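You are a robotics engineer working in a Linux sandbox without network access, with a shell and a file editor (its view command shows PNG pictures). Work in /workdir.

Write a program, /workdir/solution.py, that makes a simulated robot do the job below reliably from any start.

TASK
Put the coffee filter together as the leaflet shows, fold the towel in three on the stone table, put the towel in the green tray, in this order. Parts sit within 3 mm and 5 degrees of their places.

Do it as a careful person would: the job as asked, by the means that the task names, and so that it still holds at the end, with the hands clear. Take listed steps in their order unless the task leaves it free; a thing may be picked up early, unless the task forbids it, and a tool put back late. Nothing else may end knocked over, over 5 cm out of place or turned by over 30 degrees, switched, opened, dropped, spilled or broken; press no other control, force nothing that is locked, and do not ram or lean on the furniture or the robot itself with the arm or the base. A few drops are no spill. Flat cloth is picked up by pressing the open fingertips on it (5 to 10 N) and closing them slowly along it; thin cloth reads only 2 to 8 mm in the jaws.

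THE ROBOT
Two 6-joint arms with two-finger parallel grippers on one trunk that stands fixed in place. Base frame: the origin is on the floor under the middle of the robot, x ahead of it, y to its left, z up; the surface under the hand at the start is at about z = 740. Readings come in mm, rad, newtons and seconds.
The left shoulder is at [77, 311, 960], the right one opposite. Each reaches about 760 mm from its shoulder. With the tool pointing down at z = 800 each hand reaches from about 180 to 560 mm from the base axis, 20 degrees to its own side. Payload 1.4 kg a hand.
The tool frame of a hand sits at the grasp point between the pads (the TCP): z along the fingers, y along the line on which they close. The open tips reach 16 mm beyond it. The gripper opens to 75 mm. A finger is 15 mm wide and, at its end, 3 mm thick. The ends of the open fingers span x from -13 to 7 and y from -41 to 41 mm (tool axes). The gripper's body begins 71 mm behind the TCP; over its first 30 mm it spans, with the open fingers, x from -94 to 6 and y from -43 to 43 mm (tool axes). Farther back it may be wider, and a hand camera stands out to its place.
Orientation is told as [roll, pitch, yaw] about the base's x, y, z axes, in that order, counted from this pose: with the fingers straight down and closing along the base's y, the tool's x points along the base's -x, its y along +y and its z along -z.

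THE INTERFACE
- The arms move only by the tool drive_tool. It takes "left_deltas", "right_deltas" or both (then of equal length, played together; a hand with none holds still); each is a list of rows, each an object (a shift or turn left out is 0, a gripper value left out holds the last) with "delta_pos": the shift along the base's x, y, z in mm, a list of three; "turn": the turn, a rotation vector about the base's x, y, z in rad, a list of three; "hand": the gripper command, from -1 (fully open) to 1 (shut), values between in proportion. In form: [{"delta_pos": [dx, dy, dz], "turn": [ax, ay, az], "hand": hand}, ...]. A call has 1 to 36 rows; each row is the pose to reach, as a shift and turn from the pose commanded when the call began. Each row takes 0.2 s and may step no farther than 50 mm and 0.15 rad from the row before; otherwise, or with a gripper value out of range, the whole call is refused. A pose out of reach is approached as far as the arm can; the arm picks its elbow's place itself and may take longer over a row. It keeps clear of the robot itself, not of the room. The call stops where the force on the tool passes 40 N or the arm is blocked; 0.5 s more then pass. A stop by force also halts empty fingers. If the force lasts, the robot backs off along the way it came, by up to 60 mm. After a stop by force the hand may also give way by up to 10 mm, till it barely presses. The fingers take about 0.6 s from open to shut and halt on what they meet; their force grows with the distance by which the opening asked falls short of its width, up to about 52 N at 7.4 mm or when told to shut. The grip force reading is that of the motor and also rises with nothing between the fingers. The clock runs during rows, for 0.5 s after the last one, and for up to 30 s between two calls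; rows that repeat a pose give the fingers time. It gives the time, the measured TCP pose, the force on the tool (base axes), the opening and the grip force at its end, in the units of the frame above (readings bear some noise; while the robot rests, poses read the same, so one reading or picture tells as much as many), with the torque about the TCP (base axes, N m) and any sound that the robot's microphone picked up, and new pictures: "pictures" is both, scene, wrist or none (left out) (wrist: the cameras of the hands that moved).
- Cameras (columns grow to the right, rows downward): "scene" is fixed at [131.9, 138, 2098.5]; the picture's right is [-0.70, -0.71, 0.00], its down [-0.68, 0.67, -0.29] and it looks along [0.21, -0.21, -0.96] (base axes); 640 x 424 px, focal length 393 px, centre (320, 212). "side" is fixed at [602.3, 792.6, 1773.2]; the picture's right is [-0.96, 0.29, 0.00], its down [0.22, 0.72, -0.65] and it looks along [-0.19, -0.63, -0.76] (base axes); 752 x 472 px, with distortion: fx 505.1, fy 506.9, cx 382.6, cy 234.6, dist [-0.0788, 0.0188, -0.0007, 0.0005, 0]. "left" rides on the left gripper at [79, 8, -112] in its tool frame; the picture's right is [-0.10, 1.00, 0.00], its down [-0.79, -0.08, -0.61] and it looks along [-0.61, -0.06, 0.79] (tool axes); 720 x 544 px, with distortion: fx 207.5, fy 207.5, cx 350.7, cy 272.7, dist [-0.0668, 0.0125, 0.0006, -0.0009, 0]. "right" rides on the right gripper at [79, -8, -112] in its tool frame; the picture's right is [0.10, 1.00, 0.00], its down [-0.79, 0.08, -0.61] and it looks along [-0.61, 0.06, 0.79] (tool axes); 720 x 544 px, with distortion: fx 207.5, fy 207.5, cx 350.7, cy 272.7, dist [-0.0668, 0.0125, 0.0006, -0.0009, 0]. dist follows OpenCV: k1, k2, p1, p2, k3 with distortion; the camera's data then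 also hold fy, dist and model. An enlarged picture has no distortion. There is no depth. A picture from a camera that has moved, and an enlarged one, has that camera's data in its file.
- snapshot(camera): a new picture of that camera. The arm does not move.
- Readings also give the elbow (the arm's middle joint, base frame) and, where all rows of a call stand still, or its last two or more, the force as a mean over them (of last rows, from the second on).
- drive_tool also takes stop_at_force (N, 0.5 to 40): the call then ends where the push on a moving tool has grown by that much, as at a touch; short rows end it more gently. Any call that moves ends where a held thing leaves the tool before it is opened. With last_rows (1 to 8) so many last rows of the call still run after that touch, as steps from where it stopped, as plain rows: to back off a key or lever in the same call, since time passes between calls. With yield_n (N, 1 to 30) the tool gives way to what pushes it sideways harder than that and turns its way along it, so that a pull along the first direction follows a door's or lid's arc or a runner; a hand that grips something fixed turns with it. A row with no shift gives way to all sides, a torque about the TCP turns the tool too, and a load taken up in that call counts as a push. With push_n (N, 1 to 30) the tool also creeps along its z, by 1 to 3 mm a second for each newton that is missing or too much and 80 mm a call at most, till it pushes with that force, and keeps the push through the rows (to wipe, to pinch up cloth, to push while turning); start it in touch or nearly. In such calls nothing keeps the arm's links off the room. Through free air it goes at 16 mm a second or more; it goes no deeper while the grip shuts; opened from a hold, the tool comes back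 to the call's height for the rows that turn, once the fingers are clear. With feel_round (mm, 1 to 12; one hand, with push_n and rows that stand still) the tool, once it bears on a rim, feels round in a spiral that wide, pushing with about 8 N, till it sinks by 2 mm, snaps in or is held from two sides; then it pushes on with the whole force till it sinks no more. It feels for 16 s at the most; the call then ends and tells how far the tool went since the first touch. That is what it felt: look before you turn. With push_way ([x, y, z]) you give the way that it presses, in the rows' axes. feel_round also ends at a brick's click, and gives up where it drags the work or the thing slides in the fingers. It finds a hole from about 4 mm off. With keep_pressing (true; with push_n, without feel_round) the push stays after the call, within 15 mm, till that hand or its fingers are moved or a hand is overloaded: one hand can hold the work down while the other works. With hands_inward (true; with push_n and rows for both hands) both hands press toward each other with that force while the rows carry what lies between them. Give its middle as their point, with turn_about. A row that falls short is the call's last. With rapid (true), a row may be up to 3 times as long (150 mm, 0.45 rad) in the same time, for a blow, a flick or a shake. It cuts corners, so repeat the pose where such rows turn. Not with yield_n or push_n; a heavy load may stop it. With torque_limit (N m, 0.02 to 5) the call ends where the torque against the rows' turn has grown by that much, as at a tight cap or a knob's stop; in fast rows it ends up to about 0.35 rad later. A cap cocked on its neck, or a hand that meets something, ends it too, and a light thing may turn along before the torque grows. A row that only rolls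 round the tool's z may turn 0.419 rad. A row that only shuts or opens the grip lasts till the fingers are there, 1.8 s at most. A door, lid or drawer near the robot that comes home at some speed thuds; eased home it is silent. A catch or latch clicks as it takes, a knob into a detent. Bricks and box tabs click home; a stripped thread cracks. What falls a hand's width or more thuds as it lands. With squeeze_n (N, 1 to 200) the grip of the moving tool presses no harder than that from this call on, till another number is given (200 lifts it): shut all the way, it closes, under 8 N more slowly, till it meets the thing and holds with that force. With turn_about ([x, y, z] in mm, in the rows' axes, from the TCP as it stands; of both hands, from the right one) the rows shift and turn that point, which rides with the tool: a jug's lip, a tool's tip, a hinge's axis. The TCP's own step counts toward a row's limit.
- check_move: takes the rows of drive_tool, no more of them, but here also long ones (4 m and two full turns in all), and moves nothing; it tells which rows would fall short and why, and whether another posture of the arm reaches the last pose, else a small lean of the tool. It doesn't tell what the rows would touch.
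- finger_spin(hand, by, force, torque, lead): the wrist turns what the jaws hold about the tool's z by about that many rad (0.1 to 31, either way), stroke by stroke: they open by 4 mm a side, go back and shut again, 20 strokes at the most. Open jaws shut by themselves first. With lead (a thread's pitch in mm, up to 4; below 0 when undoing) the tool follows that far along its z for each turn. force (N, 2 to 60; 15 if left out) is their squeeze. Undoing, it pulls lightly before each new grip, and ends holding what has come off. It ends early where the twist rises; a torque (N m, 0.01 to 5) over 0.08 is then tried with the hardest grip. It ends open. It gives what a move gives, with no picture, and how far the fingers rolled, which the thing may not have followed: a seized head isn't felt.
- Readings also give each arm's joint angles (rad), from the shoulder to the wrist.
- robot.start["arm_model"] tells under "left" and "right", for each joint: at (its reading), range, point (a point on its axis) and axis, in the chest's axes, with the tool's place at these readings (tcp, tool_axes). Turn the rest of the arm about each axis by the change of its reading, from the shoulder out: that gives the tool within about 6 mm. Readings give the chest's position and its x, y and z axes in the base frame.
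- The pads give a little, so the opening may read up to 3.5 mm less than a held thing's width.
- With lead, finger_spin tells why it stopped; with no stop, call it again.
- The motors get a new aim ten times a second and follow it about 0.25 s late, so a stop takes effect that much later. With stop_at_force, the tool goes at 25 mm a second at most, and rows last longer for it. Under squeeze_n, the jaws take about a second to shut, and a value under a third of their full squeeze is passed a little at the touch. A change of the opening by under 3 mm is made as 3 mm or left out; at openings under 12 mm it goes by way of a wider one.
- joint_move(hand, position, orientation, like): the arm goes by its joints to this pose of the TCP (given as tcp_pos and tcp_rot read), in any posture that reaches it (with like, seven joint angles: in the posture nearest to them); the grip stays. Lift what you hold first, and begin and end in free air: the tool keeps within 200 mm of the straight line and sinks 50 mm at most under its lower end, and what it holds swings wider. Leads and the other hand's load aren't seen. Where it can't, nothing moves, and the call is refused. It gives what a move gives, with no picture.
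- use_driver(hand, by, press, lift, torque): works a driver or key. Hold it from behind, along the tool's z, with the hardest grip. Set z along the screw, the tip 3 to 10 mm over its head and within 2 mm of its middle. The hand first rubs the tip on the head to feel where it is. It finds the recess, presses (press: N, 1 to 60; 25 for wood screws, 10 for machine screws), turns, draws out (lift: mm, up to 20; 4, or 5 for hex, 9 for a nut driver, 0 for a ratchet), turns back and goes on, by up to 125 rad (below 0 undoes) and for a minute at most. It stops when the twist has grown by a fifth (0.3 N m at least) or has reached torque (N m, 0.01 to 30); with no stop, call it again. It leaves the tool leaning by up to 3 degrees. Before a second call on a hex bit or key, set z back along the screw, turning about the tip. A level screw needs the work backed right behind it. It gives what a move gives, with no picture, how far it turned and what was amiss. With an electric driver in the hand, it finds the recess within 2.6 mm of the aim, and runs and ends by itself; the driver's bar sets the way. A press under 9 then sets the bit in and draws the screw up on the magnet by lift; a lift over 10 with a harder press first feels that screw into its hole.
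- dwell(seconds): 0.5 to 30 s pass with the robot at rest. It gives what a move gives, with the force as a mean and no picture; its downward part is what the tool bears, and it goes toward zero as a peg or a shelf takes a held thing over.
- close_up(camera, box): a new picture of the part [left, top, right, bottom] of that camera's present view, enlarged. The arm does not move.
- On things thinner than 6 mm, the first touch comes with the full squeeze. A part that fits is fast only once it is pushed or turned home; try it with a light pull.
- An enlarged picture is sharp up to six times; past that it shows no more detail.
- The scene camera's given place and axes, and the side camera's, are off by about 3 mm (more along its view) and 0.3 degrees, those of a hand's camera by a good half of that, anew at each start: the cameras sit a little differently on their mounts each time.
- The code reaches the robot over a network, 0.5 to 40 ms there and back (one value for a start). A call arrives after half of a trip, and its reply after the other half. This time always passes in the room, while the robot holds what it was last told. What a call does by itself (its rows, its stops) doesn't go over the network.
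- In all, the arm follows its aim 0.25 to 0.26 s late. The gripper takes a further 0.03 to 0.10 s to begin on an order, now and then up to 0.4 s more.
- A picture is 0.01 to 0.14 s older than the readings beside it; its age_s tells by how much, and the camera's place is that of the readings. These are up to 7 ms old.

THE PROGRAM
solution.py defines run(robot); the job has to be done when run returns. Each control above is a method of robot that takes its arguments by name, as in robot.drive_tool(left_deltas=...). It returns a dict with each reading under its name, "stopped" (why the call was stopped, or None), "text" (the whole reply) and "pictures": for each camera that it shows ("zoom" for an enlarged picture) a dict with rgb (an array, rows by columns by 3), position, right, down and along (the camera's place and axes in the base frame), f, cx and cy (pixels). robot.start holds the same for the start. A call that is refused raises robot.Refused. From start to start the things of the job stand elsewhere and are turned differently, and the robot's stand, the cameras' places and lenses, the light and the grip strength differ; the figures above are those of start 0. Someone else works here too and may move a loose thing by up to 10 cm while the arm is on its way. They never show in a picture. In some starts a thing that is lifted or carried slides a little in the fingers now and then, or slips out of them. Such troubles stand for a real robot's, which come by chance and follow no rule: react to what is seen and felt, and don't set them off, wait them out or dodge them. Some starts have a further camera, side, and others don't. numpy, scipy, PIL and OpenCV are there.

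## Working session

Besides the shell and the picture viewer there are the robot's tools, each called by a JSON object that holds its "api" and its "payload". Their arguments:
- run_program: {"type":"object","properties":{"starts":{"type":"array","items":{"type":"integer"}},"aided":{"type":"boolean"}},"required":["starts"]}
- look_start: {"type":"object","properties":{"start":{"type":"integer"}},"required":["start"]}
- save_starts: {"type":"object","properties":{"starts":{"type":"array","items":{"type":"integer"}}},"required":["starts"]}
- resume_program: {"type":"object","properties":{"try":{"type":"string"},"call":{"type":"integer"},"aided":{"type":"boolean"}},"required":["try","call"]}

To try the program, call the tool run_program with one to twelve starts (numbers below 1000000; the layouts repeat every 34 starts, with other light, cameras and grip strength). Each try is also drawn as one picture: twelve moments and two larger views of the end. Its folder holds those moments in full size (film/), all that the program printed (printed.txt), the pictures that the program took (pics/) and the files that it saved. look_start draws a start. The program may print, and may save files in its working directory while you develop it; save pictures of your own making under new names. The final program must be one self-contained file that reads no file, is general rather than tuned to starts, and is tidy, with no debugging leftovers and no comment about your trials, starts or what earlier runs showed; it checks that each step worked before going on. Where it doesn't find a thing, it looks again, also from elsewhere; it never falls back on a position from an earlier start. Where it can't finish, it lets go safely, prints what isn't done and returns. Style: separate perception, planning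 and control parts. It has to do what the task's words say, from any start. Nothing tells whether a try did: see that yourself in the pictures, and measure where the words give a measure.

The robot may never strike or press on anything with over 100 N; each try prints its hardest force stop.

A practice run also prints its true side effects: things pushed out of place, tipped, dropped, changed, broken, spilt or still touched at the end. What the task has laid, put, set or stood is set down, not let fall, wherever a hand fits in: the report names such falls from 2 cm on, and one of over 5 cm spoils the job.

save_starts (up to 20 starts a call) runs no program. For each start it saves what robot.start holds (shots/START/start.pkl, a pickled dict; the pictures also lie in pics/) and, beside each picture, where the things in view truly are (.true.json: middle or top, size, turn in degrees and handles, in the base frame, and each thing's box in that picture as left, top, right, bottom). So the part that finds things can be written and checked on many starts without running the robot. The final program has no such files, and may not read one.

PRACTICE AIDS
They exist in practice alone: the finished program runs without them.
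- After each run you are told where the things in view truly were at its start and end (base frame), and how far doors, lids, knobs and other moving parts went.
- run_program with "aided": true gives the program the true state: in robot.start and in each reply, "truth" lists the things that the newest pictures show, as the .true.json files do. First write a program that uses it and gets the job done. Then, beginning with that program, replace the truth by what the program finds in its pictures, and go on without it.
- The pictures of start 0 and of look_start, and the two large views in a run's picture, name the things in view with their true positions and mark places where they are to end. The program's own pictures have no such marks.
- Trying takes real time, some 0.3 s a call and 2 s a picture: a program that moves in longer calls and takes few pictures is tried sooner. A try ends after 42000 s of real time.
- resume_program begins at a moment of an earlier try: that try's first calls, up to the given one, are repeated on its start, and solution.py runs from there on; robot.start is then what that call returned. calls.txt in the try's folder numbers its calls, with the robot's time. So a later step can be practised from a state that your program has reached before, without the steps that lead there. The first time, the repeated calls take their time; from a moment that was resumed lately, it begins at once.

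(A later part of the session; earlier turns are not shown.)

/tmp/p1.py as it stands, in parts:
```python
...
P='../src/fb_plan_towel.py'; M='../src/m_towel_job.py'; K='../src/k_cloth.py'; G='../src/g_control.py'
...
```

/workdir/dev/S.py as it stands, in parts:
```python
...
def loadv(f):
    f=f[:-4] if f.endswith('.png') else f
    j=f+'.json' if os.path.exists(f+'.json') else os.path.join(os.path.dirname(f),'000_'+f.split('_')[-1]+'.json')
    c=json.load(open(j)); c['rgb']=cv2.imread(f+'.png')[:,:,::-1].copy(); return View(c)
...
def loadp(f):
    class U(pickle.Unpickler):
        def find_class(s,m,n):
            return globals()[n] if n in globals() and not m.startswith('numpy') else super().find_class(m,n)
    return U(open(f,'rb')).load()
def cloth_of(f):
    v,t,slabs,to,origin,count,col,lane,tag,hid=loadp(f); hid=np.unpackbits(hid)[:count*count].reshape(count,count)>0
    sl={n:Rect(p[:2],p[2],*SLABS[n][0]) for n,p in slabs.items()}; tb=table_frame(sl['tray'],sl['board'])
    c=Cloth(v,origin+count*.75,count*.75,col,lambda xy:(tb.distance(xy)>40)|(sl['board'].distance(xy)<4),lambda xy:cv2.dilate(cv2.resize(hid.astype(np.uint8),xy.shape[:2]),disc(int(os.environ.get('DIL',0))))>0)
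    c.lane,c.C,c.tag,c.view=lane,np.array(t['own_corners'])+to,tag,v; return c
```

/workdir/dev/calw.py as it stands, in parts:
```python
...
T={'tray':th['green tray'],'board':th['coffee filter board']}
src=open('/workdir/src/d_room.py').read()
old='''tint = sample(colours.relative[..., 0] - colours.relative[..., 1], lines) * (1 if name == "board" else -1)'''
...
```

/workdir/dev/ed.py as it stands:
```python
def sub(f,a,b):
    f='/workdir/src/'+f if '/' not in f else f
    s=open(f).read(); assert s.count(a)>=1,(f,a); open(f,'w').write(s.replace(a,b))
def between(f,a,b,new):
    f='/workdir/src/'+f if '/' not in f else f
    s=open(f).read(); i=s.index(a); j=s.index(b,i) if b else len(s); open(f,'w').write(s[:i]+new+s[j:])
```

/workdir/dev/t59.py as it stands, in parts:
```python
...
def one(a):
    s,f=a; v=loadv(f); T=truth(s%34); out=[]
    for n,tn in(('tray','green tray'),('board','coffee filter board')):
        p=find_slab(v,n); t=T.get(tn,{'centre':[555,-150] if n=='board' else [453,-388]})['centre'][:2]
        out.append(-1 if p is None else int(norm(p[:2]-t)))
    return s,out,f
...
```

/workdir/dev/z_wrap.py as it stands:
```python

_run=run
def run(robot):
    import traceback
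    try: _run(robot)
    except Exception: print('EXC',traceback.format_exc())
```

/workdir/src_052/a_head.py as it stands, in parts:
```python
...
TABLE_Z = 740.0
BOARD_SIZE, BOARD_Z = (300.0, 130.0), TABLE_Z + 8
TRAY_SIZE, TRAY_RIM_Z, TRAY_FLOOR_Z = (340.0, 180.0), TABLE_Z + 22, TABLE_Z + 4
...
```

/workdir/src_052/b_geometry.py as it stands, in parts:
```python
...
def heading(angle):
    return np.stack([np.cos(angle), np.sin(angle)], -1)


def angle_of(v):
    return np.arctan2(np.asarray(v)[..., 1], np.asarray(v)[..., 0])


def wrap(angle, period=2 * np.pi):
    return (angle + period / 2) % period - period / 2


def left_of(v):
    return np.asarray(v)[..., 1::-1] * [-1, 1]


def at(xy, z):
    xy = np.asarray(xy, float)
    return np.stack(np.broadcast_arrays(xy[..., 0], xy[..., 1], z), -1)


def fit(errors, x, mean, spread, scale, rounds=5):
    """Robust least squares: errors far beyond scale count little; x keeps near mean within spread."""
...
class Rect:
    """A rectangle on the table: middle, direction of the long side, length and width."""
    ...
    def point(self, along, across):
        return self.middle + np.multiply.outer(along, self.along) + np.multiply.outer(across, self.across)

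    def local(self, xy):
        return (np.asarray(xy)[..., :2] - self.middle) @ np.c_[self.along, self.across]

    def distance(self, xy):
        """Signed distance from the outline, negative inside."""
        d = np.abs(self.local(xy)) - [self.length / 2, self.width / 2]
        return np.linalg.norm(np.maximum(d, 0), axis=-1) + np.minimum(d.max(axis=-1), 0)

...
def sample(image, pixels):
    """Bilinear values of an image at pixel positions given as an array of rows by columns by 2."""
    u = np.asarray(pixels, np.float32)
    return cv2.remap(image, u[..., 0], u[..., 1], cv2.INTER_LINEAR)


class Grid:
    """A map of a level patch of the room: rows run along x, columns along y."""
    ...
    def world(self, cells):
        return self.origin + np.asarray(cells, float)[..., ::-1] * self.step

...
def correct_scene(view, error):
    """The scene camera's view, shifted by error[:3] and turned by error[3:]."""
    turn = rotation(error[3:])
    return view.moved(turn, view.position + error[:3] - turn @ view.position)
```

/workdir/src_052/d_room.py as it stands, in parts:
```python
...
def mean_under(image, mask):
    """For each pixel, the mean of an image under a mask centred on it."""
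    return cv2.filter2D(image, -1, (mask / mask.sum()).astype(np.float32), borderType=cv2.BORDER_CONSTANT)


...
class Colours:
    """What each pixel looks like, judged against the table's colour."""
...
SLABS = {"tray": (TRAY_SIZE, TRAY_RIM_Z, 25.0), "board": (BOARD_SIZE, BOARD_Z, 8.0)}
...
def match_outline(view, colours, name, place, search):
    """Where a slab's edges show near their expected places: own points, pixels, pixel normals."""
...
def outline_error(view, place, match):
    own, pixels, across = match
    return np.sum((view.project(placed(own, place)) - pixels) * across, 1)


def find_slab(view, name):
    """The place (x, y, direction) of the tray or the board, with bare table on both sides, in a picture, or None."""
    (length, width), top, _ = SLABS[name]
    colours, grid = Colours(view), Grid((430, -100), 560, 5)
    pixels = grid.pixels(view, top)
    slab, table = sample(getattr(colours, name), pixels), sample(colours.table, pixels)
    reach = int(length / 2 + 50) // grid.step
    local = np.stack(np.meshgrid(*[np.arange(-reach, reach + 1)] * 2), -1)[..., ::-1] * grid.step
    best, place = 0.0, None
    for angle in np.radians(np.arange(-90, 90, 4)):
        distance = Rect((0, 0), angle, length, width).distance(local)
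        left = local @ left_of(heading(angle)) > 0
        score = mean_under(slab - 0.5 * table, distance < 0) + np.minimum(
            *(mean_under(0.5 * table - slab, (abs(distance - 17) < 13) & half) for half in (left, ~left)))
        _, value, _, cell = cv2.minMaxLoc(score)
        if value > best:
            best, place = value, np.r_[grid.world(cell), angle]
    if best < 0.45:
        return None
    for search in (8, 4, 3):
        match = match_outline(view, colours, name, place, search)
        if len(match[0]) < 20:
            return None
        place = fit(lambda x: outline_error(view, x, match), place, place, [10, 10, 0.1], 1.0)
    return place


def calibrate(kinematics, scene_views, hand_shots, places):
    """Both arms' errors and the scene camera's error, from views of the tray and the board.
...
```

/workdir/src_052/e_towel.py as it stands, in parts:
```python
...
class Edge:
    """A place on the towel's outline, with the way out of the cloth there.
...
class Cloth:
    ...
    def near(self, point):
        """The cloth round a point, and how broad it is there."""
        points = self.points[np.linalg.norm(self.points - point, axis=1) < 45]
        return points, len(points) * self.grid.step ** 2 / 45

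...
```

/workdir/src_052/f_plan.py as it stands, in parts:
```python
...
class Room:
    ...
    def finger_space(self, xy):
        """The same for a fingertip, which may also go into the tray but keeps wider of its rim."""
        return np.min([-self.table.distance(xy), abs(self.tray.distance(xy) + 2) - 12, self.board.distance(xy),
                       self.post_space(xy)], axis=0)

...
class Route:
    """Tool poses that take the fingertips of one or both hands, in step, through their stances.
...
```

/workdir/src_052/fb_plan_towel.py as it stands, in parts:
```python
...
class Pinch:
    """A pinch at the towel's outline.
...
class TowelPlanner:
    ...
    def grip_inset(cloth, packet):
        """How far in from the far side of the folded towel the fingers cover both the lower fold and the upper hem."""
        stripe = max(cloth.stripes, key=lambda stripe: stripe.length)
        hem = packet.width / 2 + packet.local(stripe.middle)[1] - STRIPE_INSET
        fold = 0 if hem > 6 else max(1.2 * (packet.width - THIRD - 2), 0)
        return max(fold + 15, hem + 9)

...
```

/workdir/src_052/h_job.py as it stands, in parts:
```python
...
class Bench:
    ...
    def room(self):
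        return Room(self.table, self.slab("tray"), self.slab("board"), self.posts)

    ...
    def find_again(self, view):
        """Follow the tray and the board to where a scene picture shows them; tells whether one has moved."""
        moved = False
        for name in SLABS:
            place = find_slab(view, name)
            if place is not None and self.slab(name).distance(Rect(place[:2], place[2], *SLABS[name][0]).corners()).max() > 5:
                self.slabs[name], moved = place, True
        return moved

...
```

```bash
cd /workdir/dev; cat harness.py; cat mk.sh; ls -t e*.py | head -12; cat cl0.py cl1.py | head -40; grep -l "ck_\|restore" e*.py
```

```text
# ---- development harness
import os, sys, time, pickle
np.set_printoptions(precision=1,suppress=True,linewidth=170)
def start_no(): return int(os.getcwd().split('_start')[1].split('_')[0])
def _register():
    import types
    m=types.ModuleType(__name__); m.__dict__.update(globals()); sys.modules[__name__]=m
class Spy:
    def __init__(s,robot):
        _register(); Spy.me=s
        s.r=robot; s.start=robot.start; s.Refused=robot.Refused; s.n=0; s.t0=time.time(); s.t=0
        s.truth={t['name']:t for t in robot.start.get('truth',[])}
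        sys.stdout=open('log.txt','w',buffering=1)
    def __getattr__(s,name):
        if name.startswith('__'): raise AttributeError(name)
        def call(**kw):
            r=getattr(s.r,name)(**kw); s.n+=1; s.last=r; s.t=r.get('time_s',s.t)
            for t in r.get('truth',[]): s.truth[t['name']]=t
            notes=[l for l in r.get('text','').split('\n') if not l.startswith(('time_s','left_','right_','chest','left joints allow','right joints allow','taken','every row')) and 'of its own' not in l and l.strip()]
            if name=='drive_tool':
                print('#%d t=%.0f/%.0f'%(s.n,s.t,time.time()-s.t0),*['%s[%d] %s F%s op %s'%(h[0],len(kw[h+'_deltas']),r[h+'_tcp_pos'],r[h+'_contact_force'],r[h+'_opening']) for h in SIDES if h+'_deltas' in kw],{k:v for k,v in kw.items() if 'deltas' not in k} or '',*[n[:220] for n in notes])
            elif notes and name!='dwell': print('#%d'%s.n,name,*[n[:220] for n in notes])
            return r
        return call
def checkpoint(obj,rig,name):
    spy=rig.robot; rig.stand({'left':[None]}); rig.robot=None
    pickle.dump((obj,spy.n,spy.truth),open('ck_%s.pkl'%name,'wb')); rig.robot=spy; print('CHECKPOINT',name,spy.n)
def restore(robot,run,name):
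    _register()
    obj,n,truth=pickle.load(open('/workdir/runs/%s_start%d/ck_%s.pkl'%(run,start_no(),name),'rb'))
    spy=Spy(robot); spy.n=n; spy.truth=truth; obj.rig.robot=spy; return obj
def side_view(spy,P,rad):
    if not hasattr(Spy,'sv'): Spy.sv=View(spy.start['pictures']['side'] if 'side' in spy.start.get('pictures',{}) else spy.snapshot(camera='side')['pictures']['side'])
    v=Spy.sv; u=v.project(np.array(P,float)); h=v.size*np.clip(2*rad*v.focal[0]/norm(v.position-P)/v.size[1],1/6,.95)/2; u=np.clip(u,h,v.size-h)
    spy.close_up(camera='side',box=[int(a) for a in np.r_[u-h,u+h]])
#!/bin/bash
# usage: mk.sh [dev files...] -> solution.py = src/*.py + dev files
cd /workdir/dev; if [ $# -gt 0 ]; then cat $(LC_ALL=C ls ../src/*.py) "$@" z_wrap.py; else cat $(LC_ALL=C ls ../src/*.py); fi > /workdir/solution.py; python3 -m py_compile /workdir/solution.py
e33.py
e20.py
e32.py
e31.py
e30.py
e23.py
e22.py
e21.py
e19.py
e18.py
e17.py
e16.py
def toff(B):
    T=B.rig.robot.truth; return at((B.slabs['tray'][:2]-T['green tray']['centre'][:2]+B.slabs['board'][:2]-T['coffee filter board']['centre'][:2])/2,0)
def look(B,rad=260,park=True,tag=''):
    if park: B.park()
    spy=B.rig.robot; z=B.rig.close_up('scene',around(spy.truth['towel']['centre'],rad)); t=spy.truth['towel']; C=np.array(t['own_corners'])
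    print('LOOK #%d'%spy.n,tag,C.astype(int).tolist(),[int(norm(C[i]-C[i-1])) for i in range(4)],t['lies_open'],t['top_z'],{k:v for k,v in t.items() if k not in('name','centre','corners','own_corners','lies_open','top_z','box')} or '')
    g=Grid((430,B.mid),300,1.25); im=sample(z.rgb,g.pixels(z,741))[::-1,::-1].copy(); cv2.putText(im,'%d #%d %s'%(start_no(),spy.n,tag),(5,20),0,.7,(255,255,0),2); cv2.imwrite('top_%03d.png'%spy.n,im[...,::-1])
    pickle.dump((z,t,B.slabs,toff(B)),open('look_%03d.pkl'%spy.n,'wb'))
    return C+toff(B),np.array(t['centre'])+toff(B)
_calibrate=calibrate
def calibrate(k,scenes,shots,places):
    r=_calibrate(k,scenes,shots,places); print('CAL',{c:(len(v),round(float(np.median(v)),2)) for c,v in r[3].items()},*[np.degrees(e.values[:6]) for e in r[0].values()])
    pickle.dump((scenes[0],shots,Spy.me.truth),open('cal.pkl','wb')); return r
def shot(B,H,h,tag,rad=60):
    z=B.rig.close_up(h,around(H.tip(h),rad)); im=cv2.resize(z.rgb,(360,272),interpolation=cv2.INTER_AREA); cv2.putText(im,'%s %s %.1f'%(h[0],tag,B.rig.arms[h].opening),(3,260),0,.6,(255,255,0),1); cv2.imwrite('w_%03d.png'%B.rig.robot.n,im[...,::-1])
def sshot(B,P,rad,tag):
    B.rig.rest(); side_view(B.rig.robot,P,rad); im=cv2.resize(B.rig.robot.last['pictures']['zoom']['rgb'],(433,272),interpolation=cv2.INTER_AREA)[:,36:396].copy(); cv2.putText(im,tag,(3,260),0,.6,(255,255,0),1); cv2.imwrite('w_%03d.png'%B.rig.robot.n,im[...,::-1])
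def far_pair(C):
    pair=max(((0,1),(2,3)),key=lambda p:C[p[0],0]+C[p[1],0]); i,j=sorted(pair,key=lambda i:-C[i,1]); return C[i,:2],C[j,:2]
def grab(B,H,spots,**kw):
    held=H.pinch(spots,**kw)
    for k in range(3):
        miss={h:spots[h] for h in spots if h not in held}
        if not miss: break
        print('MISS',list(miss)); H.let_go(list(miss)); held+=H.pinch(miss,**kw)
    return held
e10.py
e15.py
e21.py
e22.py
e4.py
e8.py
e9.py
```

```bash
cd /workdir/dev; cat e21.py e22.py e23.py z_wrap.py; cd ../runs; for d in 052_*; do echo $d $(ls $d | grep ck_f_ | tr '\n' ' '); done; ls -d 0[45]* | cut -d_ -f1 | uniq -c; du -sh /workdir/runs; df -h /workdir
```

```text
def wake(robot,run,name='filter'):
    B=restore(robot,run,name); B=getattr(B,'bench',B); rig=B.rig
    for a in rig.arms.values(): a.read(robot.start); a.aim=a.pose; a.unsure=True
    rig.still=False; return B
def run(robot):
    B=wake(robot,'029'); rig=B.rig; H=ClothHands(B); h='left'; w0=rig.arms[h].opening
    def sh(tag):
        shot(B,H,h,tag,45); print(tag,H.tip(h),np.degrees(Rotation.from_matrix(rig.arms[h].pose[1]*[-1,1,-1]).as_euler('xyz')),rig.arms[h].force)
    sh('above'); sshot(B,H.tip(h),50,'above')
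    for w in (w0,40,30,20,10,0):
        rig.stand({h:[w]*2},push_n=7.0,push_way=[0,0,-1],squeeze_n=15.,keep_pressing=True); sh('w%d'%w)
    sshot(B,H.tip(h),50,'shut')
def wake(robot,run,name):
    J=restore(robot,run,name); rig=J.rig
    for a in rig.arms.values(): a.read(robot.start); a.aim=a.pose; a.unsure=True
    rig.still=False; DEV['J']=J; return J
CK={22:372,24:397,25:412,28:458,29:515,30:349,33:429,34:336,41:430}
def variant():
    f='/workdir/dev/var_%d.txt'%start_no(); L=open(f).read().strip().split('\n'); open(f,'w').write('\n'.join(L[1:])+'\n'); print('VARIANT',L[0]); return eval('dict(%s)'%L[0])
def in_tray(J):
    C=tcorners(J); t=J.bench.slab('tray'); return np.c_[t.local(C),C[:,2]-740].astype(int).tolist()
def run(robot):
    J=wake(robot,'032','f_%d'%CK[start_no()]); V=variant(); B=J.bench; H=J.hands; rig=J.rig
    cloth=J.survey(); side,p,way=J.planner.tray_way(cloth.box()); e=p.edge
    jaws=left_of(heading(p.yaw)); outer=np.sign(e.outward@jaws); bite=V['bite']
    p.width=8+bite; p.roll=-V['roll']*outer; p.sweep=-outer*jaws*p.width/2*V['sweep']; p.xy=e.point-outer*jaws*(bite-8)/2
    H.pinch({side:p}); shot(B,H,side,'shut',50); sshot(B,H.tip(side),70,str(V))
    H.carry({side:way[:2]},25.); rig.picture('scene'); C=tcorners(J); print('RESULT',V,'op',rig.arms[side].opening,'dist',np.linalg.norm(C-H.tip(side),axis=1).astype(int)); sshot(B,H.tip(side)-[0,0,140],200,'hang')
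    H.carry({side:way[2:3]},25.); print('RESULT tilt',np.degrees(Rotation.from_matrix(rig.arms[side].pose[1]*[-1,1,-1]).as_euler('xyz'))); sshot(B,H.tip(side)-[0,0,140],200,'over'); rig.picture('scene'); print('RESULT over',in_tray(J),B.slab('tray').local(H.tip(side)))
    H.carry({side:way[3:]},25.); sshot(B,at(B.slab('tray').middle,780),200,'laid'); H.let_go([side],p.width)
    J.folded=False; c=J.survey(); b=c.box(); print('RESULT end',in_tray(J),'%d x %d fill %.2f'%(b.length,b.width,c.area/b.length/b.width))
_FI,_TI=FilterJob.__init__,TowelJob.__init__
def dev_fi(self,B): _FI(self,B); FD['J']=self
FilterJob.__init__=dev_fi
_ih=FilterJob.in_hand
def dev_ih(self,held,*a):
    r=_ih(self,held,*a)
    if r is None or r is held or norm(r.centre-held.centre)>4: print('INHAND #%d'%self.rig.robot.n,held.kind.name,'lost' if r is None else 'unseen' if r is held else r.centre-held.centre)
    return r
FilterJob.in_hand=dev_ih
PV=[dict(bite=36,roll=.22,push=7),dict(bite=48,roll=.2,push=7),dict(bite=60,roll=.16,push=7),dict(bite=48,roll=.2,push=13),dict(bite=56,roll=.32,push=7)]
def plan(J,box,target,floor,V,draws):
    P=J.planner; choices=[]; bite=V['bite']; last=148-bite; top=floor+TOWEL_WIDTH-bite
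    for end in (1,-1):
        e=Edge(box.point(end*box.length/2,0),end*box.along,layers=3)
        for p in P.pinches('right',e,True):
            jaws=left_of(heading(p.yaw)); outer=np.sign(e.outward@jaws); skid=p.xy-(e.point-outer*jaws*14)
            p.width=8+bite; p.roll=-V['roll']*outer; p.sweep=-outer*jaws*p.width/2; p.xy=e.point-outer*jaws*(bite-8)/2+skid; grip=p.xy+p.sweep
            for rank,(high,low,draw) in enumerate(itertools.product((.25,.5,.75,1.),(.25,0,-.25),draws)):
                high,low=-outer*high,-outer*low; yaw=p.yaw+wrap(angle_of(draw)-angle_of(e.outward)); f=V['first']
                way=[stance(grip-45*e.outward,TABLE_Z+75,p.yaw,p.roll),stance(grip-100*e.outward,top+60,p.yaw,high if abs(high)<.3 else np.sign(high)*.3)]+[
                  stance(target.middle+a*draw,z,yaw,r) for a,z,r in ((f,top+60,high),(f,top+12,high),(min(f+top-floor-30,last-25),floor+45,low),(last-20,floor+38,low),(last,floor+14,low))]
                r=Route(P.room,P.arms,{'right':[p.at(TABLE_Z)]+way},np.inf,0.0)
                if r.lack<=0: t=r.tilts['right']; choices.append((abs(t[3:]).max()+abs(t[2])/4+abs(t[0])/2+rank/150,p,way,draw,t))
    for _,p,way,draw,t in sorted(choices,key=by_worth):
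        if P.fits({'right':p.way()+way},60.): return p,way,draw,t
    raise Failure('no way')
def packet_frame(J,cloth,outward):
    """indices: head bottom, head top, tail bottom, tail top"""
    C=tcorners(J); st=max(cloth.stripes,key=lambda s:s.length); top=min((0,2),key=lambda i:norm((C[i]+C[i+1])[:2]/2-st.middle)); bot=2-top
    o=lambda i:sorted((i,i+1),key=lambda k:-C[k,:2]@outward); (hb,tb),(ht,tt)=o(bot),o(top); return [hb,ht,tb,tt]
def trial(J,cloth):
    B,H,rig=J.bench,J.hands,J.rig; spy=rig.robot; k=DEV['k']=DEV.get('k',start_no())+1; box=cloth.box(); tray=B.slab('tray'); inside=tray.distance(box.middle)<0
    V=dict(PV[k%5]); DEV['m']=m=DEV.get('m',start_no())+(not inside); V['wipe']=(k//2)%2; V['first']=-150 if inside else (-145,-195,-195)[m%3]
    if inside:
        L=J.planner.lane; target=Rect(L.point(-140,-15),L.angle+np.pi/2,340,180); floor=TABLE_Z; draws=(target.along,-target.along)
    else: target=tray; floor=TRAY_FLOOR_Z; draws=(-tray.along*np.sign(tray.along[0]),)
    p,way,draw,tilts=plan(J,box,target,floor,V,draws); e=p.edge; idx=packet_frame(J,cloth,e.outward); C0=tcorners(J)[idx]
    F=Rect(e.point,angle_of(e.outward),0,0); tag='#%d %s b%d r%.2f p%d'%(spy.n,'OUT' if inside else 'IN ',V['bite'],V['roll'],V['push'])
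    H.carry({'right':p.way()},(45.,40.,14.),{'right':p.width}); rig.settle({'right':rig.arms['right'].aim},2.,1)
    sh=np.r_[np.zeros(8),np.linspace(0,1,10),1]
    rig.stand({'right':p.width*(1-sh)},{'right':np.outer(np.r_[sh[1:],1],at(p.sweep,0))},push_n=float(V['push']),push_way=[0,0,-1],squeeze_n=32.)
    op0=rig.arms['right'].opening; z0=H.tip('right')[2]-740; shot(B,H,'right','shut %d'%start_no(),55)
    H.carry({'right':way[:1]},25.,best_tilt=0.); op1=rig.arms['right'].opening
    v=rig.close_up('right',around(at(e.point-25*e.outward,770),95)); C1=tcorners(J)[idx]; tip=H.tip('right'); d=np.linalg.norm(C1-tip,axis=1)
    good=d[0]<88 and d[1]<88 and norm(C1[0]-C0[0])>25
    pickle.dump((v,e.point,e.outward,tip,B.table_colours['right'],C0,C1,op1,good,tag),open('lift_%03d.pkl'%spy.n,'wb'))
    print('CATCH',tag,'edges',F.local(C0[:2])[:,0].astype(int),'op %.1f>%.1f z%.0f'%(op0,op1,z0),'dist',d[:2].astype(int),'z',(C1[:2,2]-740).astype(int),'moved %d'%norm(C1[0]-C0[0]),'GOOD' if good else 'BAD')
    T=Rect(target.middle,angle_of(draw),0,0); loc=lambda:np.c_[T.local(tcorners(J)[idx]),tcorners(J)[idx][:,2]-740].astype(int).tolist()
    if not good:
        H.carry({'right':[stance(p.xy+p.sweep,TABLE_Z+12,p.yaw,p.roll)]},20.); H.let_go(['right'],32.); return
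    H.carry({'right':way[1:3]},25.,best_tilt=0.); rig.picture('scene'); tip=H.tip('right'); over=(np.array(loc())-np.r_[T.local(tip),tip[2]-740]).astype(int).tolist()
    print('OVER',tag,'op',rig.arms['right'].opening,'roll %.2f tilt %.2f'%(way[2][4],tilts[3]),over)
    H.carry({'right':way[3:]},25.,best_tilt=0.); rig.picture('scene'); held=loc()
    if V['wipe']:
        rig.stand({'right':[14.]*2}); s=H.stance('right'); s[4]=way[-1][4]
        H.carry({'right':[np.r_[s[:2]+o*draw,floor+z,s[3:]] for o,z in ((4,10),(V['bite']-6,10),(V['bite']-4,32))]},12.,best_tilt=0.); H.let_go(['right'],20.)
    else: H.let_go(['right'],32.)
    rig.picture('scene'); print('LAID',tag,'f%d w%d'%(V['first'],V['wipe']),loc(),'err',true_err(tcorners(J))[idx].astype(int),'before',true_err(np.array([C0[idx.index(i)] for i in range(4)]))[idx].astype(int))
    print('HELD',tag,held)
_ft=TowelJob.from_table
def dev_ft(self):
    if self.folded:
        cloth=self.survey()
        if cloth.fold_flaw()<45 and true_err(tcorners(self)).max()<48 and cloth.stripes:
            try: trial(self,cloth); return False
            except Failure as f:
                print('NOWAY',f)
                if self.hands.holding(): raise
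        self.folded=False
    return _ft(self)
TowelJob.from_table=dev_ft
def run(robot):
    spy=Spy(robot); B=Bench(Rig(spy)); B.calibrate()
    try: F=FilterJob(B); F.run(); note(F,'END')
    except Failure as f: print('FILTERFAIL',f); posts_from_truth(B)
    B.park(); DEV['limit']=spy.t+1000; J=DEV['J']=TowelJob(B)
    try: J.run()
    except SystemError: print('DONE time')

_run=run
def run(robot):
    import traceback
    try: _run(robot)
    except Exception: print('EXC',traceback.format_exc())
052_start143 ck_f_679.pkl ck_f_736.pkl ck_f_752.pkl ck_f_768.pkl ck_f_788.pkl ck_f_809.pkl
052_start160 ck_f_396.pkl ck_f_413.pkl ck_f_431.pkl ck_f_451.pkl ck_f_682.pkl ck_f_699.pkl ck_f_719.pkl ck_f_736.pkl
052_start161 ck_f_360.pkl ck_f_376.pkl ck_f_396.pkl ck_f_412.pkl
052_start162 ck_f_352.pkl ck_f_368.pkl ck_f_388.pkl ck_f_404.pkl ck_f_640.pkl ck_f_657.pkl ck_f_713.pkl ck_f_730.pkl ck_f_748.pkl ck_f_764.pkl ck_f_939.pkl ck_f_955.pkl ck_f_975.pkl ck_f_991.pkl
052_start163 ck_f_355.pkl ck_f_371.pkl ck_f_391.pkl ck_f_407.pkl
052_start164 ck_f_407.pkl ck_f_423.pkl ck_f_443.pkl ck_f_545.pkl ck_f_561.pkl ck_f_581.pkl ck_f_597.pkl
052_start165 ck_f_396.pkl ck_f_413.pkl ck_f_433.pkl ck_f_450.pkl ck_f_888.pkl ck_f_905.pkl ck_f_925.pkl ck_f_942.pkl
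052_start166 ck_f_406.pkl ck_f_435.pkl ck_f_451.pkl ck_f_471.pkl ck_f_487.pkl
052_start167 ck_f_479.pkl ck_f_628.pkl ck_f_644.pkl ck_f_664.pkl ck_f_680.pkl ck_f_818.pkl ck_f_834.pkl ck_f_854.pkl ck_f_870.pkl
052_start169 ck_f_377.pkl ck_f_393.pkl ck_f_411.pkl ck_f_427.pkl ck_f_447.pkl ck_f_463.pkl
052_start170 ck_f_354.pkl ck_f_371.pkl ck_f_535.pkl ck_f_552.pkl ck_f_623.pkl ck_f_640.pkl ck_f_660.pkl ck_f_677.pkl
052_start40 ck_f_1003.pkl ck_f_1019.pkl ck_f_1039.pkl ck_f_1185.pkl ck_f_1201.pkl ck_f_1215.pkl ck_f_1229.pkl ck_f_1243.pkl ck_f_1257.pkl ck_f_1271.pkl ck_f_1285.pkl ck_f_1617.pkl ck_f_1633.pkl ck_f_1653.pkl ck_f_1676.pkl ck_f_541.pkl ck_f_557.pkl ck_f_575.pkl ck_f_591.pkl ck_f_611.pkl ck_f_706.pkl ck_f_987.pkl
     10 040
     12 041
     12 042
      2 043
     12 044
     12 045
     12 046
      3 047
      4 048
     12 049
      8 050
      5 051
     12 052
28G	/workdir/runs
Filesystem      Size  Used Avail Use% Mounted on
/dev/vda        252G   30G   52G  37% /
```

```bash
cd /workdir/dev; cat > t68.py <<'E'
from S import *
for s,ck,lk in ((162,657,660),(162,764,767),(170,371,374),(170,552,555)):
    J=loadp(f'../runs/052_start{s}/ck_f_{ck}.pkl')[0]; c=cloth_of(f'../runs/052_start{s}/look_{lk}.pkl'); P=J.planner; P.room=J.bench.room
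    packet=P.packet(c); inset=P.grip_inset(c,packet)+J.deeper
    print(s,'packet',packet.middle,packet.angle,packet.length,packet.width,'inset',inset,'tray',P.room.tray.middle,'board',P.room.board.middle)
    for side,arm in P.arms.items():
        e=Edge(packet.point(arm.sign*packet.length/2,inset-packet.width/2),arm.sign*packet.along,layers=3)
        bearing=arm.kinematics.bearing(e.point)
        for flip in (0,np.pi):
            pinch=Pinch(e,bearing+wrap(angle_of(e.outward)-np.pi/2+flip-bearing))
            if abs(wrap(pinch.yaw-packet.angle+np.pi/2))>.1: continue
            fingers = pinch.xy + np.outer([-1, 1], left_of(heading(pinch.yaw))) * (pinch.width / 2 + 5)
            r=Route(P.room,P.arms,{side:[pinch.at(TABLE_Z)]},np.inf)
            print('  ',side,e.point,'yaw-bearing %.2f'%(pinch.yaw-bearing),'fs',P.room.finger_space(fingers),'board',P.room.board.distance(fingers),'tray',P.room.tray.distance(fingers),'lack',r.lack,r.tilts[side])
E
python3 t68.py
```

```text
162 packet [404.21  43.97] 1.7181578016958212 296.2733459472656 140.71217346191406 inset 29.45460815429687 tray [603.41  28.82] board [430.28 272.43]
   left [422.92 196.51] yaw-bearing 0.43 fs [57.15 -2.63] board [57.15 -2.63] tray [76.6 84.6] lack 0.0 [-0.2]
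   right [466.42 -96.55] yaw-bearing -0.32 fs [42.54 48.04] board [318.47 258.69] tray [52.54 58.04] lack 0.0 [0.1]
162 packet [401.37  44.4 ] 1.6481609900141303 301.0851135253906 139.14071655273438 inset 39.56885986328125 tray [597.73  17.42] board [430.28 272.43]
   left [419.65 196.81] yaw-bearing 0.36 fs [56.82 -3.18] board [56.82 -3.18] tray [86.55 94.17] lack 0.0 [-0.2]
   right [ 442.92 -103.37] yaw-bearing -0.40 fs [51.65 57.24] board [323.87 263.88] tray [61.65 67.24] lack 0.0 [0.1]
170 packet [365.13 -14.35] 1.5420272628032066 296.05731201171875 126.83238983154297 inset 15.0 tray [546.05 -59.88] board [360.8  203.75]
   left [417.79 132.23] yaw-bearing 0.41 fs [33.71 -6.98] board [53.   -6.98] tray [43.71 53.79] lack 0.0 [0.45]
   right [ 409.27 -163.71] yaw-bearing -0.40 fs [33.76 33.75] board [315.01 255.02] tray [43.76 43.75] lack 0.0 [0.1]
170 packet [371.78  -9.25] 1.5337761239558687 284.3050537109375 133.51954650878906 inset 20.823455810546868 tray [556.33 -55.3 ] board [360.8  203.75]
   left [422.95 131.11] yaw-bearing 0.40 fs [39.41 -5.91] board [54.07 -5.91] tray [49.41 55.13] lack 0.0 [0.45]
   right [ 412.42 -153.  ] yaw-bearing -0.43 fs [40.86 40.51] board [304.27 244.3 ] tray [50.86 50.51] lack 0.0 [0.1]
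```

```bash
cd /workdir/dev; cat > t69.py <<'E'
from S import *
import glob,re
for d in sorted(glob.glob('../runs/052_*')+glob.glob('../runs/049_*'),key=lambda s:int(s.split('start')[1])):
    prev=None; out=[]
    for f in sorted(glob.glob(d+'/look_*.pkl'),key=lambda s:int(s.split('_')[-1][:-4])):
        L=loadp(f); v,t,slabs,toff=L[:4]; lane=L[7]; C=np.array(t['own_corners'])+toff
        if prev and prev[0].startswith('fold') and 'F' in L[8]:
            board=Rect(slabs['board'][:2],slabs['board'][2],*BOARD_SIZE); tray=Rect(slabs['tray'][:2],slabs['tray'][2],*TRAY_SIZE)
            P=lane.local(prev[1]); near=P[np.argsort(P[:,0])[:2]]
            out.append('hem %d pk %s b%d t%d'%(near[:,1].mean(),lane.local(C).mean(0).astype(int),board.distance(C[:,:2]).min(),tray.distance(C[:,:2]).min()))
        prev=(L[8],C)
    if out: print(d[8:],'lane w %d'%lane.width,lane.middle.astype(int),'|'.join(out))
E
python3 t69.py
```

```text
052_start40 lane w 347 [569  45] hem 19 pk [-195  -18] b73 t63|hem 19 pk [-136  -18] b76 t67|hem 47 pk [-194   13] b38 t110|hem 12 pk [-185  -16] b91 t101|hem 10 pk [-176   -7] b61 t35
049_start137 lane w 406 [503 -33] hem -11 pk [-119   -7] b76 t93
049_start138 lane w 413 [548 -38] hem 28 pk [-154   27] b33 t148
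049_start139 lane w 415 [560 -28] hem 3 pk [-204    4] b74 t101
049_start140 lane w 409 [569  -1] hem -13 pk [-197  -35] b100 t117
049_start141 lane w 416 [563 -89] hem -5 pk [-176  -23] b89 t107|hem -4 pk [-187  -31] b97 t102
052_start143 lane w 403 [556 112] hem 0 pk [-186   45] b16 t104|hem 20 pk [-191   50] b19 t124
049_start143 lane w 403 [555 112] hem -11 pk [-204  -21] b81 t47|hem -30 pk [-188  -62] b126 t12|hem -13 pk [-181  -39] b114 t39
049_start144 lane w 363 [580  -7] hem 3 pk [-188    6] b42 t66|hem 16 pk [-216   22] b22 t96
049_start147 lane w 403 [531 -71] hem 42 pk [-164   59] b4 t178|hem -26 pk [-176    8] b62 t128
049_start149 lane w 407 [566  33] hem -20 pk [-182  -54] b173 t25|hem -21 pk [-208  -18] b145 t42
049_start151 lane w 411 [577   1] hem -7 pk [-192  -45] b120 t22
052_start160 lane w 412 [525  10] hem -26 pk [-163   13] b88 t85|hem 9 pk [-142   44] b48 t131
052_start161 lane w 399 [548 -46] hem -19 pk [-194  -48] b107 t64
052_start162 lane w 399 [554 -25] hem 23 pk [-158   25] b45 t122|hem 8 pk [-159   49] b35 t129|hem 0 pk [-169   34] b47 t119|hem -11 pk [-176    6] b63 t100
052_start163 lane w 401 [568 -30] hem 10 pk [-176  -22] b80 t34
052_start164 lane w 416 [562  22] hem 16 pk [-195   14] b100 t92|hem 20 pk [-191    1] b111 t91
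052_start165 lane w 414 [529 -66] hem 12 pk [-181   15] b57 t119|hem 1 pk [-178    2] b70 t102
052_start166 lane w 406 [573  28] hem 5 pk [-197   23] b47 t94|hem 20 pk [-193  -12] b90 t63
052_start167 lane w 414 [557 -37] hem 1 pk [-177  -37] b93 t56|hem 6 pk [-189  -13] b80 t68|hem 6 pk [-206  -25] b86 t53
052_start169 lane w 413 [510  94] hem -17 pk [-162  -20] b91 t47
052_start170 lane w 408 [498 -76] hem 2 pk [-129   41] b22 t203|hem 25 pk [-120   49] b14 t210|hem -1 pk [-143    2] b65 t154
```

```bash
cd /workdir/dev; cat pick.py; python3 pick.py 052 4 400 162:643,716,942,978 170:357,538,663 164:548,446,584 167:482,667
```

```text
import sys,cv2,numpy as np,glob
run,cols,W=sys.argv[1],int(sys.argv[2]),int(sys.argv[3]); ims=[]
for a in sys.argv[4:]:
    s,ns=a.split(':')
    for f in (sorted(glob.glob(f'/workdir/runs/{run}_start{s}/top_*.png')) if ns=='*' else [f'/workdir/runs/{run}_start{s}/top_%03d.png'%int(n) for n in ns.split(',')]): ims.append(cv2.resize(cv2.imread(f),(W,W),interpolation=cv2.INTER_AREA))
ims+=[ims[0]*0]*(-len(ims)%cols); cv2.imwrite('/workdir/dev/m.png',np.vstack([np.hstack(ims[i:i+cols]) for i in range(0,len(ims),cols)]))
```

View /workdir/dev/m.png

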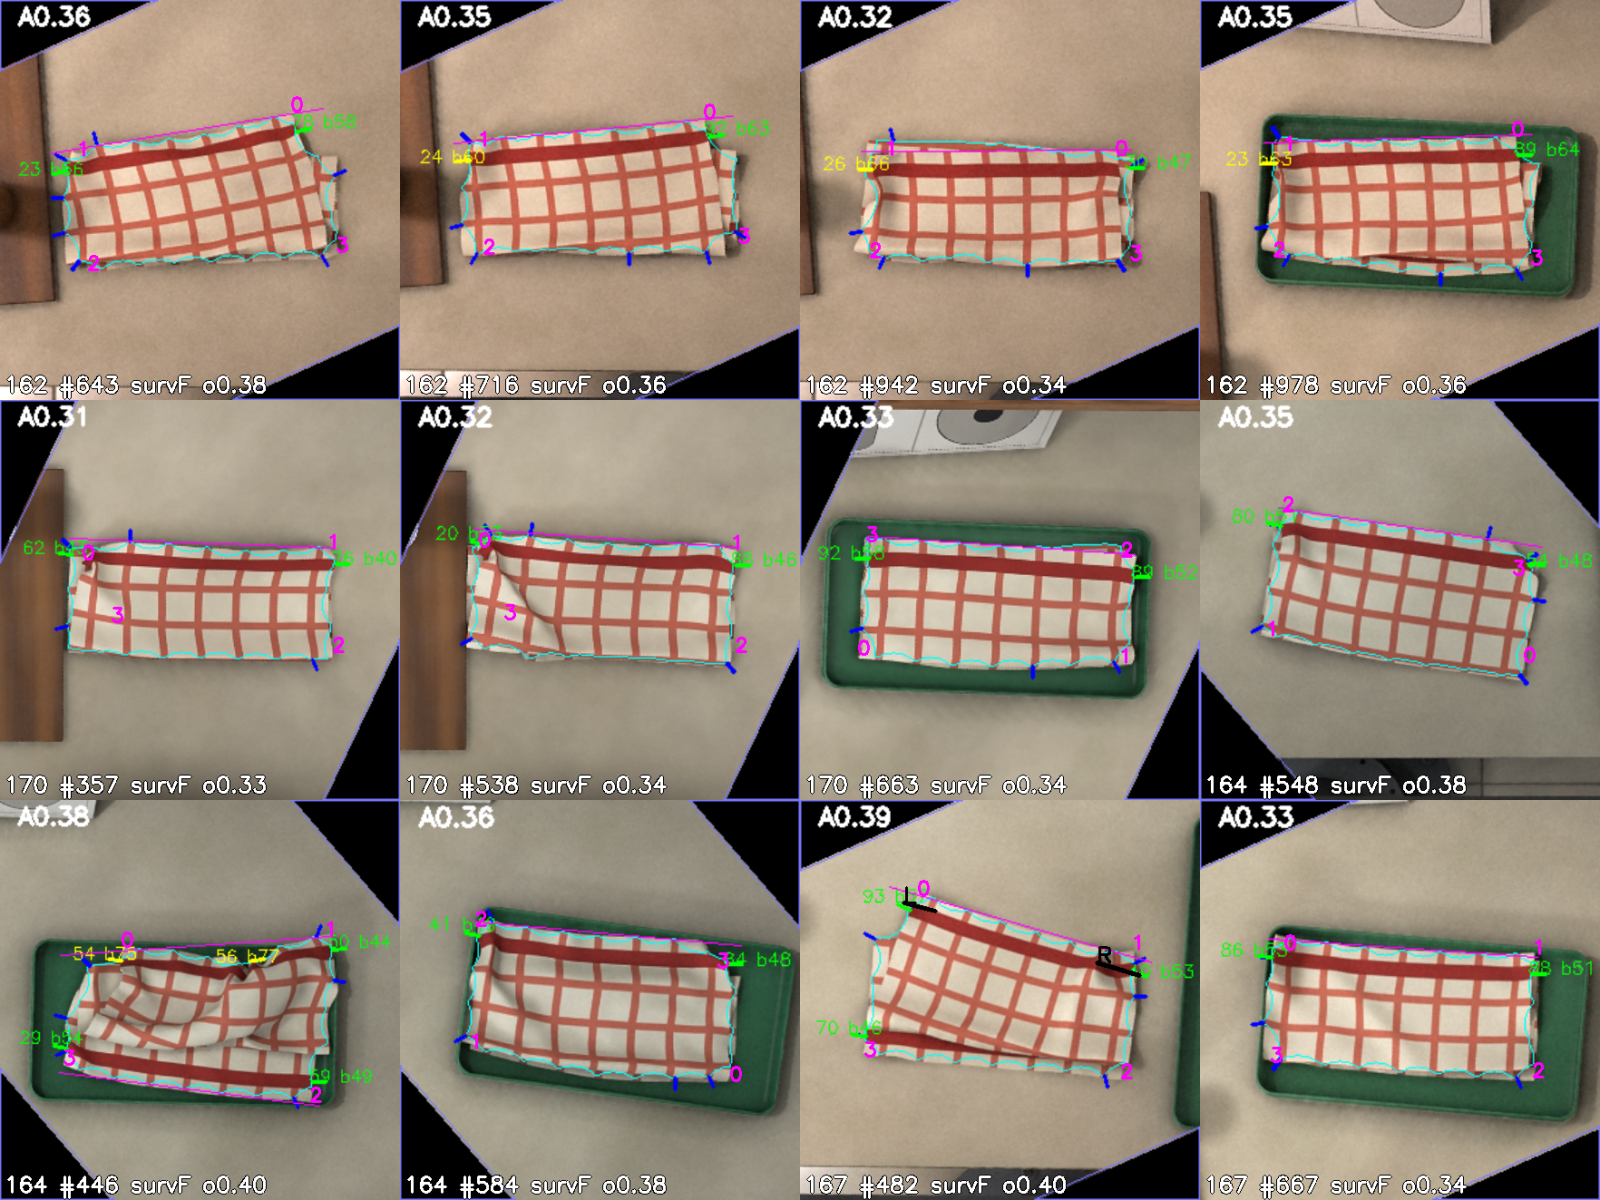

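```bash
cd /workdir/dev; cat > /tmp/p.py <<'E'
from ed import *
between('d_room.py','def find_slab(view, name):','def calibrate(','''def fitted_slab(view, colours, name, place):
    """How many points of a slab's outline bear out its place, and that place, fitted from a rough one."""
    for search in (8, 4, 3):
        match = match_outline(view, colours, name, place, search)
        if len(match[0]) < 20:
            return 0, place
        place = fit(lambda x: outline_error(view, x, match), place, place, [10, 10, 0.1], 1.0)
    return np.sum(abs(outline_error(view, place, match)) < 1), place


def find_slab(view, name, expected=None):
    """The place (x, y, direction) of the tray or the board in a picture, or None."""
    (length, width), top, _ = SLABS[name]
    colours, grid = Colours(view), Grid((430, -100), 560, 5)
    pixels = grid.pixels(view, top)
    slab, table = sample(getattr(colours, name), pixels), sample(colours.table, pixels)
    reach = int(length / 2 + 50) // grid.step
    local = np.stack(np.meshgrid(*[np.arange(-reach, reach + 1)] * 2), -1)[..., ::-1] * grid.step
    best, rough = 0.45, None
    for angle in np.radians(np.arange(-90, 90, 4)):
        distance = Rect((0, 0), angle, length, width).distance(local)
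        left = local @ left_of(heading(angle)) > 0
        score = mean_under(slab - 0.5 * table, distance < 0) + np.minimum(
            *(mean_under(0.5 * table - slab, (abs(distance - 17) < 13) & half) for half in (left, ~left)))
        _, value, _, cell = cv2.minMaxLoc(score)
        if value > best:
            best, rough = value, np.r_[grid.world(cell), angle]
    fits = [fitted_slab(view, colours, name, guess) for guess in (expected, rough) if guess is not None]
    support, place = max(fits, key=by_worth, default=(0, None))
    return place if support >= 15 else None


''')
sub('h_job.py','place = find_slab(view, name)\n            if place','place = find_slab(view, name, self.slabs[name])\n            if place')
E
cat ed.py; PYTHONPATH=.:$PYTHONPATH python3 /tmp/p.py; grep -n "def by_worth" -A3 ../src/*.py; cat t66.py; cat t59.py; ls ../runs/052_start40/pics | tail -30
```

```text
def sub(f,a,b):
    f='/workdir/src/'+f if '/' not in f else f
    s=open(f).read(); assert s.count(a)>=1,(f,a); open(f,'w').write(s.replace(a,b))
def between(f,a,b,new):
    f='/workdir/src/'+f if '/' not in f else f
    s=open(f).read(); i=s.index(a); j=s.index(b,i) if b else len(s); open(f,'w').write(s[:i]+new+s[j:])
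../src/b_geometry.py:14:def by_worth(entry):
../src/b_geometry.py-15-    return entry[0]
../src/b_geometry.py-16-
../src/b_geometry.py-17-
from S import *
ims=[]
for n,k in ((1188,'1238'),(1204,'1251'),(1288,'1338'),(1430,'1480')):
    v,t,slabs,to,origin,count,col,lane,tag,hid=loadp(f'../runs/052_start40/look_{n}.pkl')
    v=loadv(f'../runs/052_start40/pics/{k}_scene.png'); g=Grid((420,-80),380,1.5); p=at(g.points(),TABLE_Z+10)
    im=np.dstack([sample(v.rgb[...,c].astype(np.float32),v.pixels(p)) for c in range(3)]); im=np.clip(im*1.4,0,255).astype(np.uint8).copy()
    f=find_slab(v,'tray'); print(n,slabs['tray'],f)
    for pl,c in((slabs['tray'],(255,0,255)),(f,(255,255,0))):
        if pl is not None: cv2.polylines(im,[g.cells(Rect(pl[:2],pl[2],*TRAY_SIZE).corners()).astype(np.int32)],True,c,1)
    ims.append(im)
save_montage(ims,4,390)
from S import *
import glob,json,os
from multiprocessing import Pool
def one(a):
    s,f=a; v=loadv(f); T=truth(s%34); out=[]
    for n,tn in(('tray','green tray'),('board','coffee filter board')):
        p=find_slab(v,n); t=T.get(tn,{'centre':[555,-150] if n=='board' else [453,-388]})['centre'][:2]
        out.append(-1 if p is None else int(norm(p[:2]-t)))
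    return s,out,f
jobs={}
for d in sorted(glob.glob('/workdir/runs/0*_start*')):
    s=int(d.split('start')[1].split('_')[0]); f=sorted(glob.glob(d+'/pics/00[2-5]_scene.png'))
    if f: jobs[s]=f[0][:-4]
if __name__=='__main__':
    R=Pool(2).map(one,sorted(jobs.items())); print(len(R))
    for s,o,f in R:
        if min(o)<0 or max(o)>25: print(s,s%34,o,f)
898_zoom.json
898_zoom.png
906_zoom.json
906_zoom.png
913_zoom.json
913_zoom.png
921_zoom.json
921_zoom.png
929_zoom.json
929_zoom.png
936_zoom.json
936_zoom.png
943_zoom.json
943_zoom.png
950_zoom.json
950_zoom.png
957_zoom.json
957_zoom.png
965_zoom.json
965_zoom.png
970_zoom.json
970_zoom.png
981_scene.json
981_scene.png
984_zoom.json
984_zoom.png
989_zoom.json
989_zoom.png
997_scene.json
997_scene.png
```

```bash
cd /workdir/dev; cat > t70.py <<'E'
from S import *
L=loadp('../runs/052_start40/look_1204.pkl'); print(L[2])
J=loadp('../runs/052_start40/ck_f_1201.pkl')[0]; e=J.bench.slabs['tray']; print('dock',e); err=J.rig.scene_error
for f in sorted(glob.glob('../runs/052_start40/pics/1[2-4]??_scene.png'))[8::3]:
    v=correct_scene(loadv(f),err); c=Colours(v)
    a=find_slab(v,'tray'); b=find_slab(v,'tray',e)
    print(f[-14:],a,a is not None and fitted_slab(v,c,'tray',a)[0],b,fitted_slab(v,c,'tray',e)[0])
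E
python3 t70.py; python3 t59.py
```

```text
{'tray': array([540.21, -13.55,  -1.3 ]), 'board': array([446.91, 302.91,   0.08])}
dock [566.72 -14.63   1.41]
1268_scene.png None False [567.66 -19.51   1.41] 49
1293_scene.png None False [567.47 -19.49   1.41] 51
1310_scene.png None False [567.68 -19.55   1.41] 50
1335_scene.png None False [567.64 -19.54   1.41] 52
1350_scene.png None False [567.49 -19.57   1.41] 50
1373_scene.png None False [567.46 -19.59   1.41] 51
1386_scene.png None False [567.59 -19.52   1.41] 50
1409_scene.png None False [567.48 -19.62   1.41] 51
1422_scene.png None False [567.6  -19.73   1.41] 50
1445_scene.png None False [567.56 -19.67   1.41] 49
1458_scene.png None False [567.48 -19.69   1.41] 50
1479_scene.png None False [567.41 -19.73   1.41] 51
143
```

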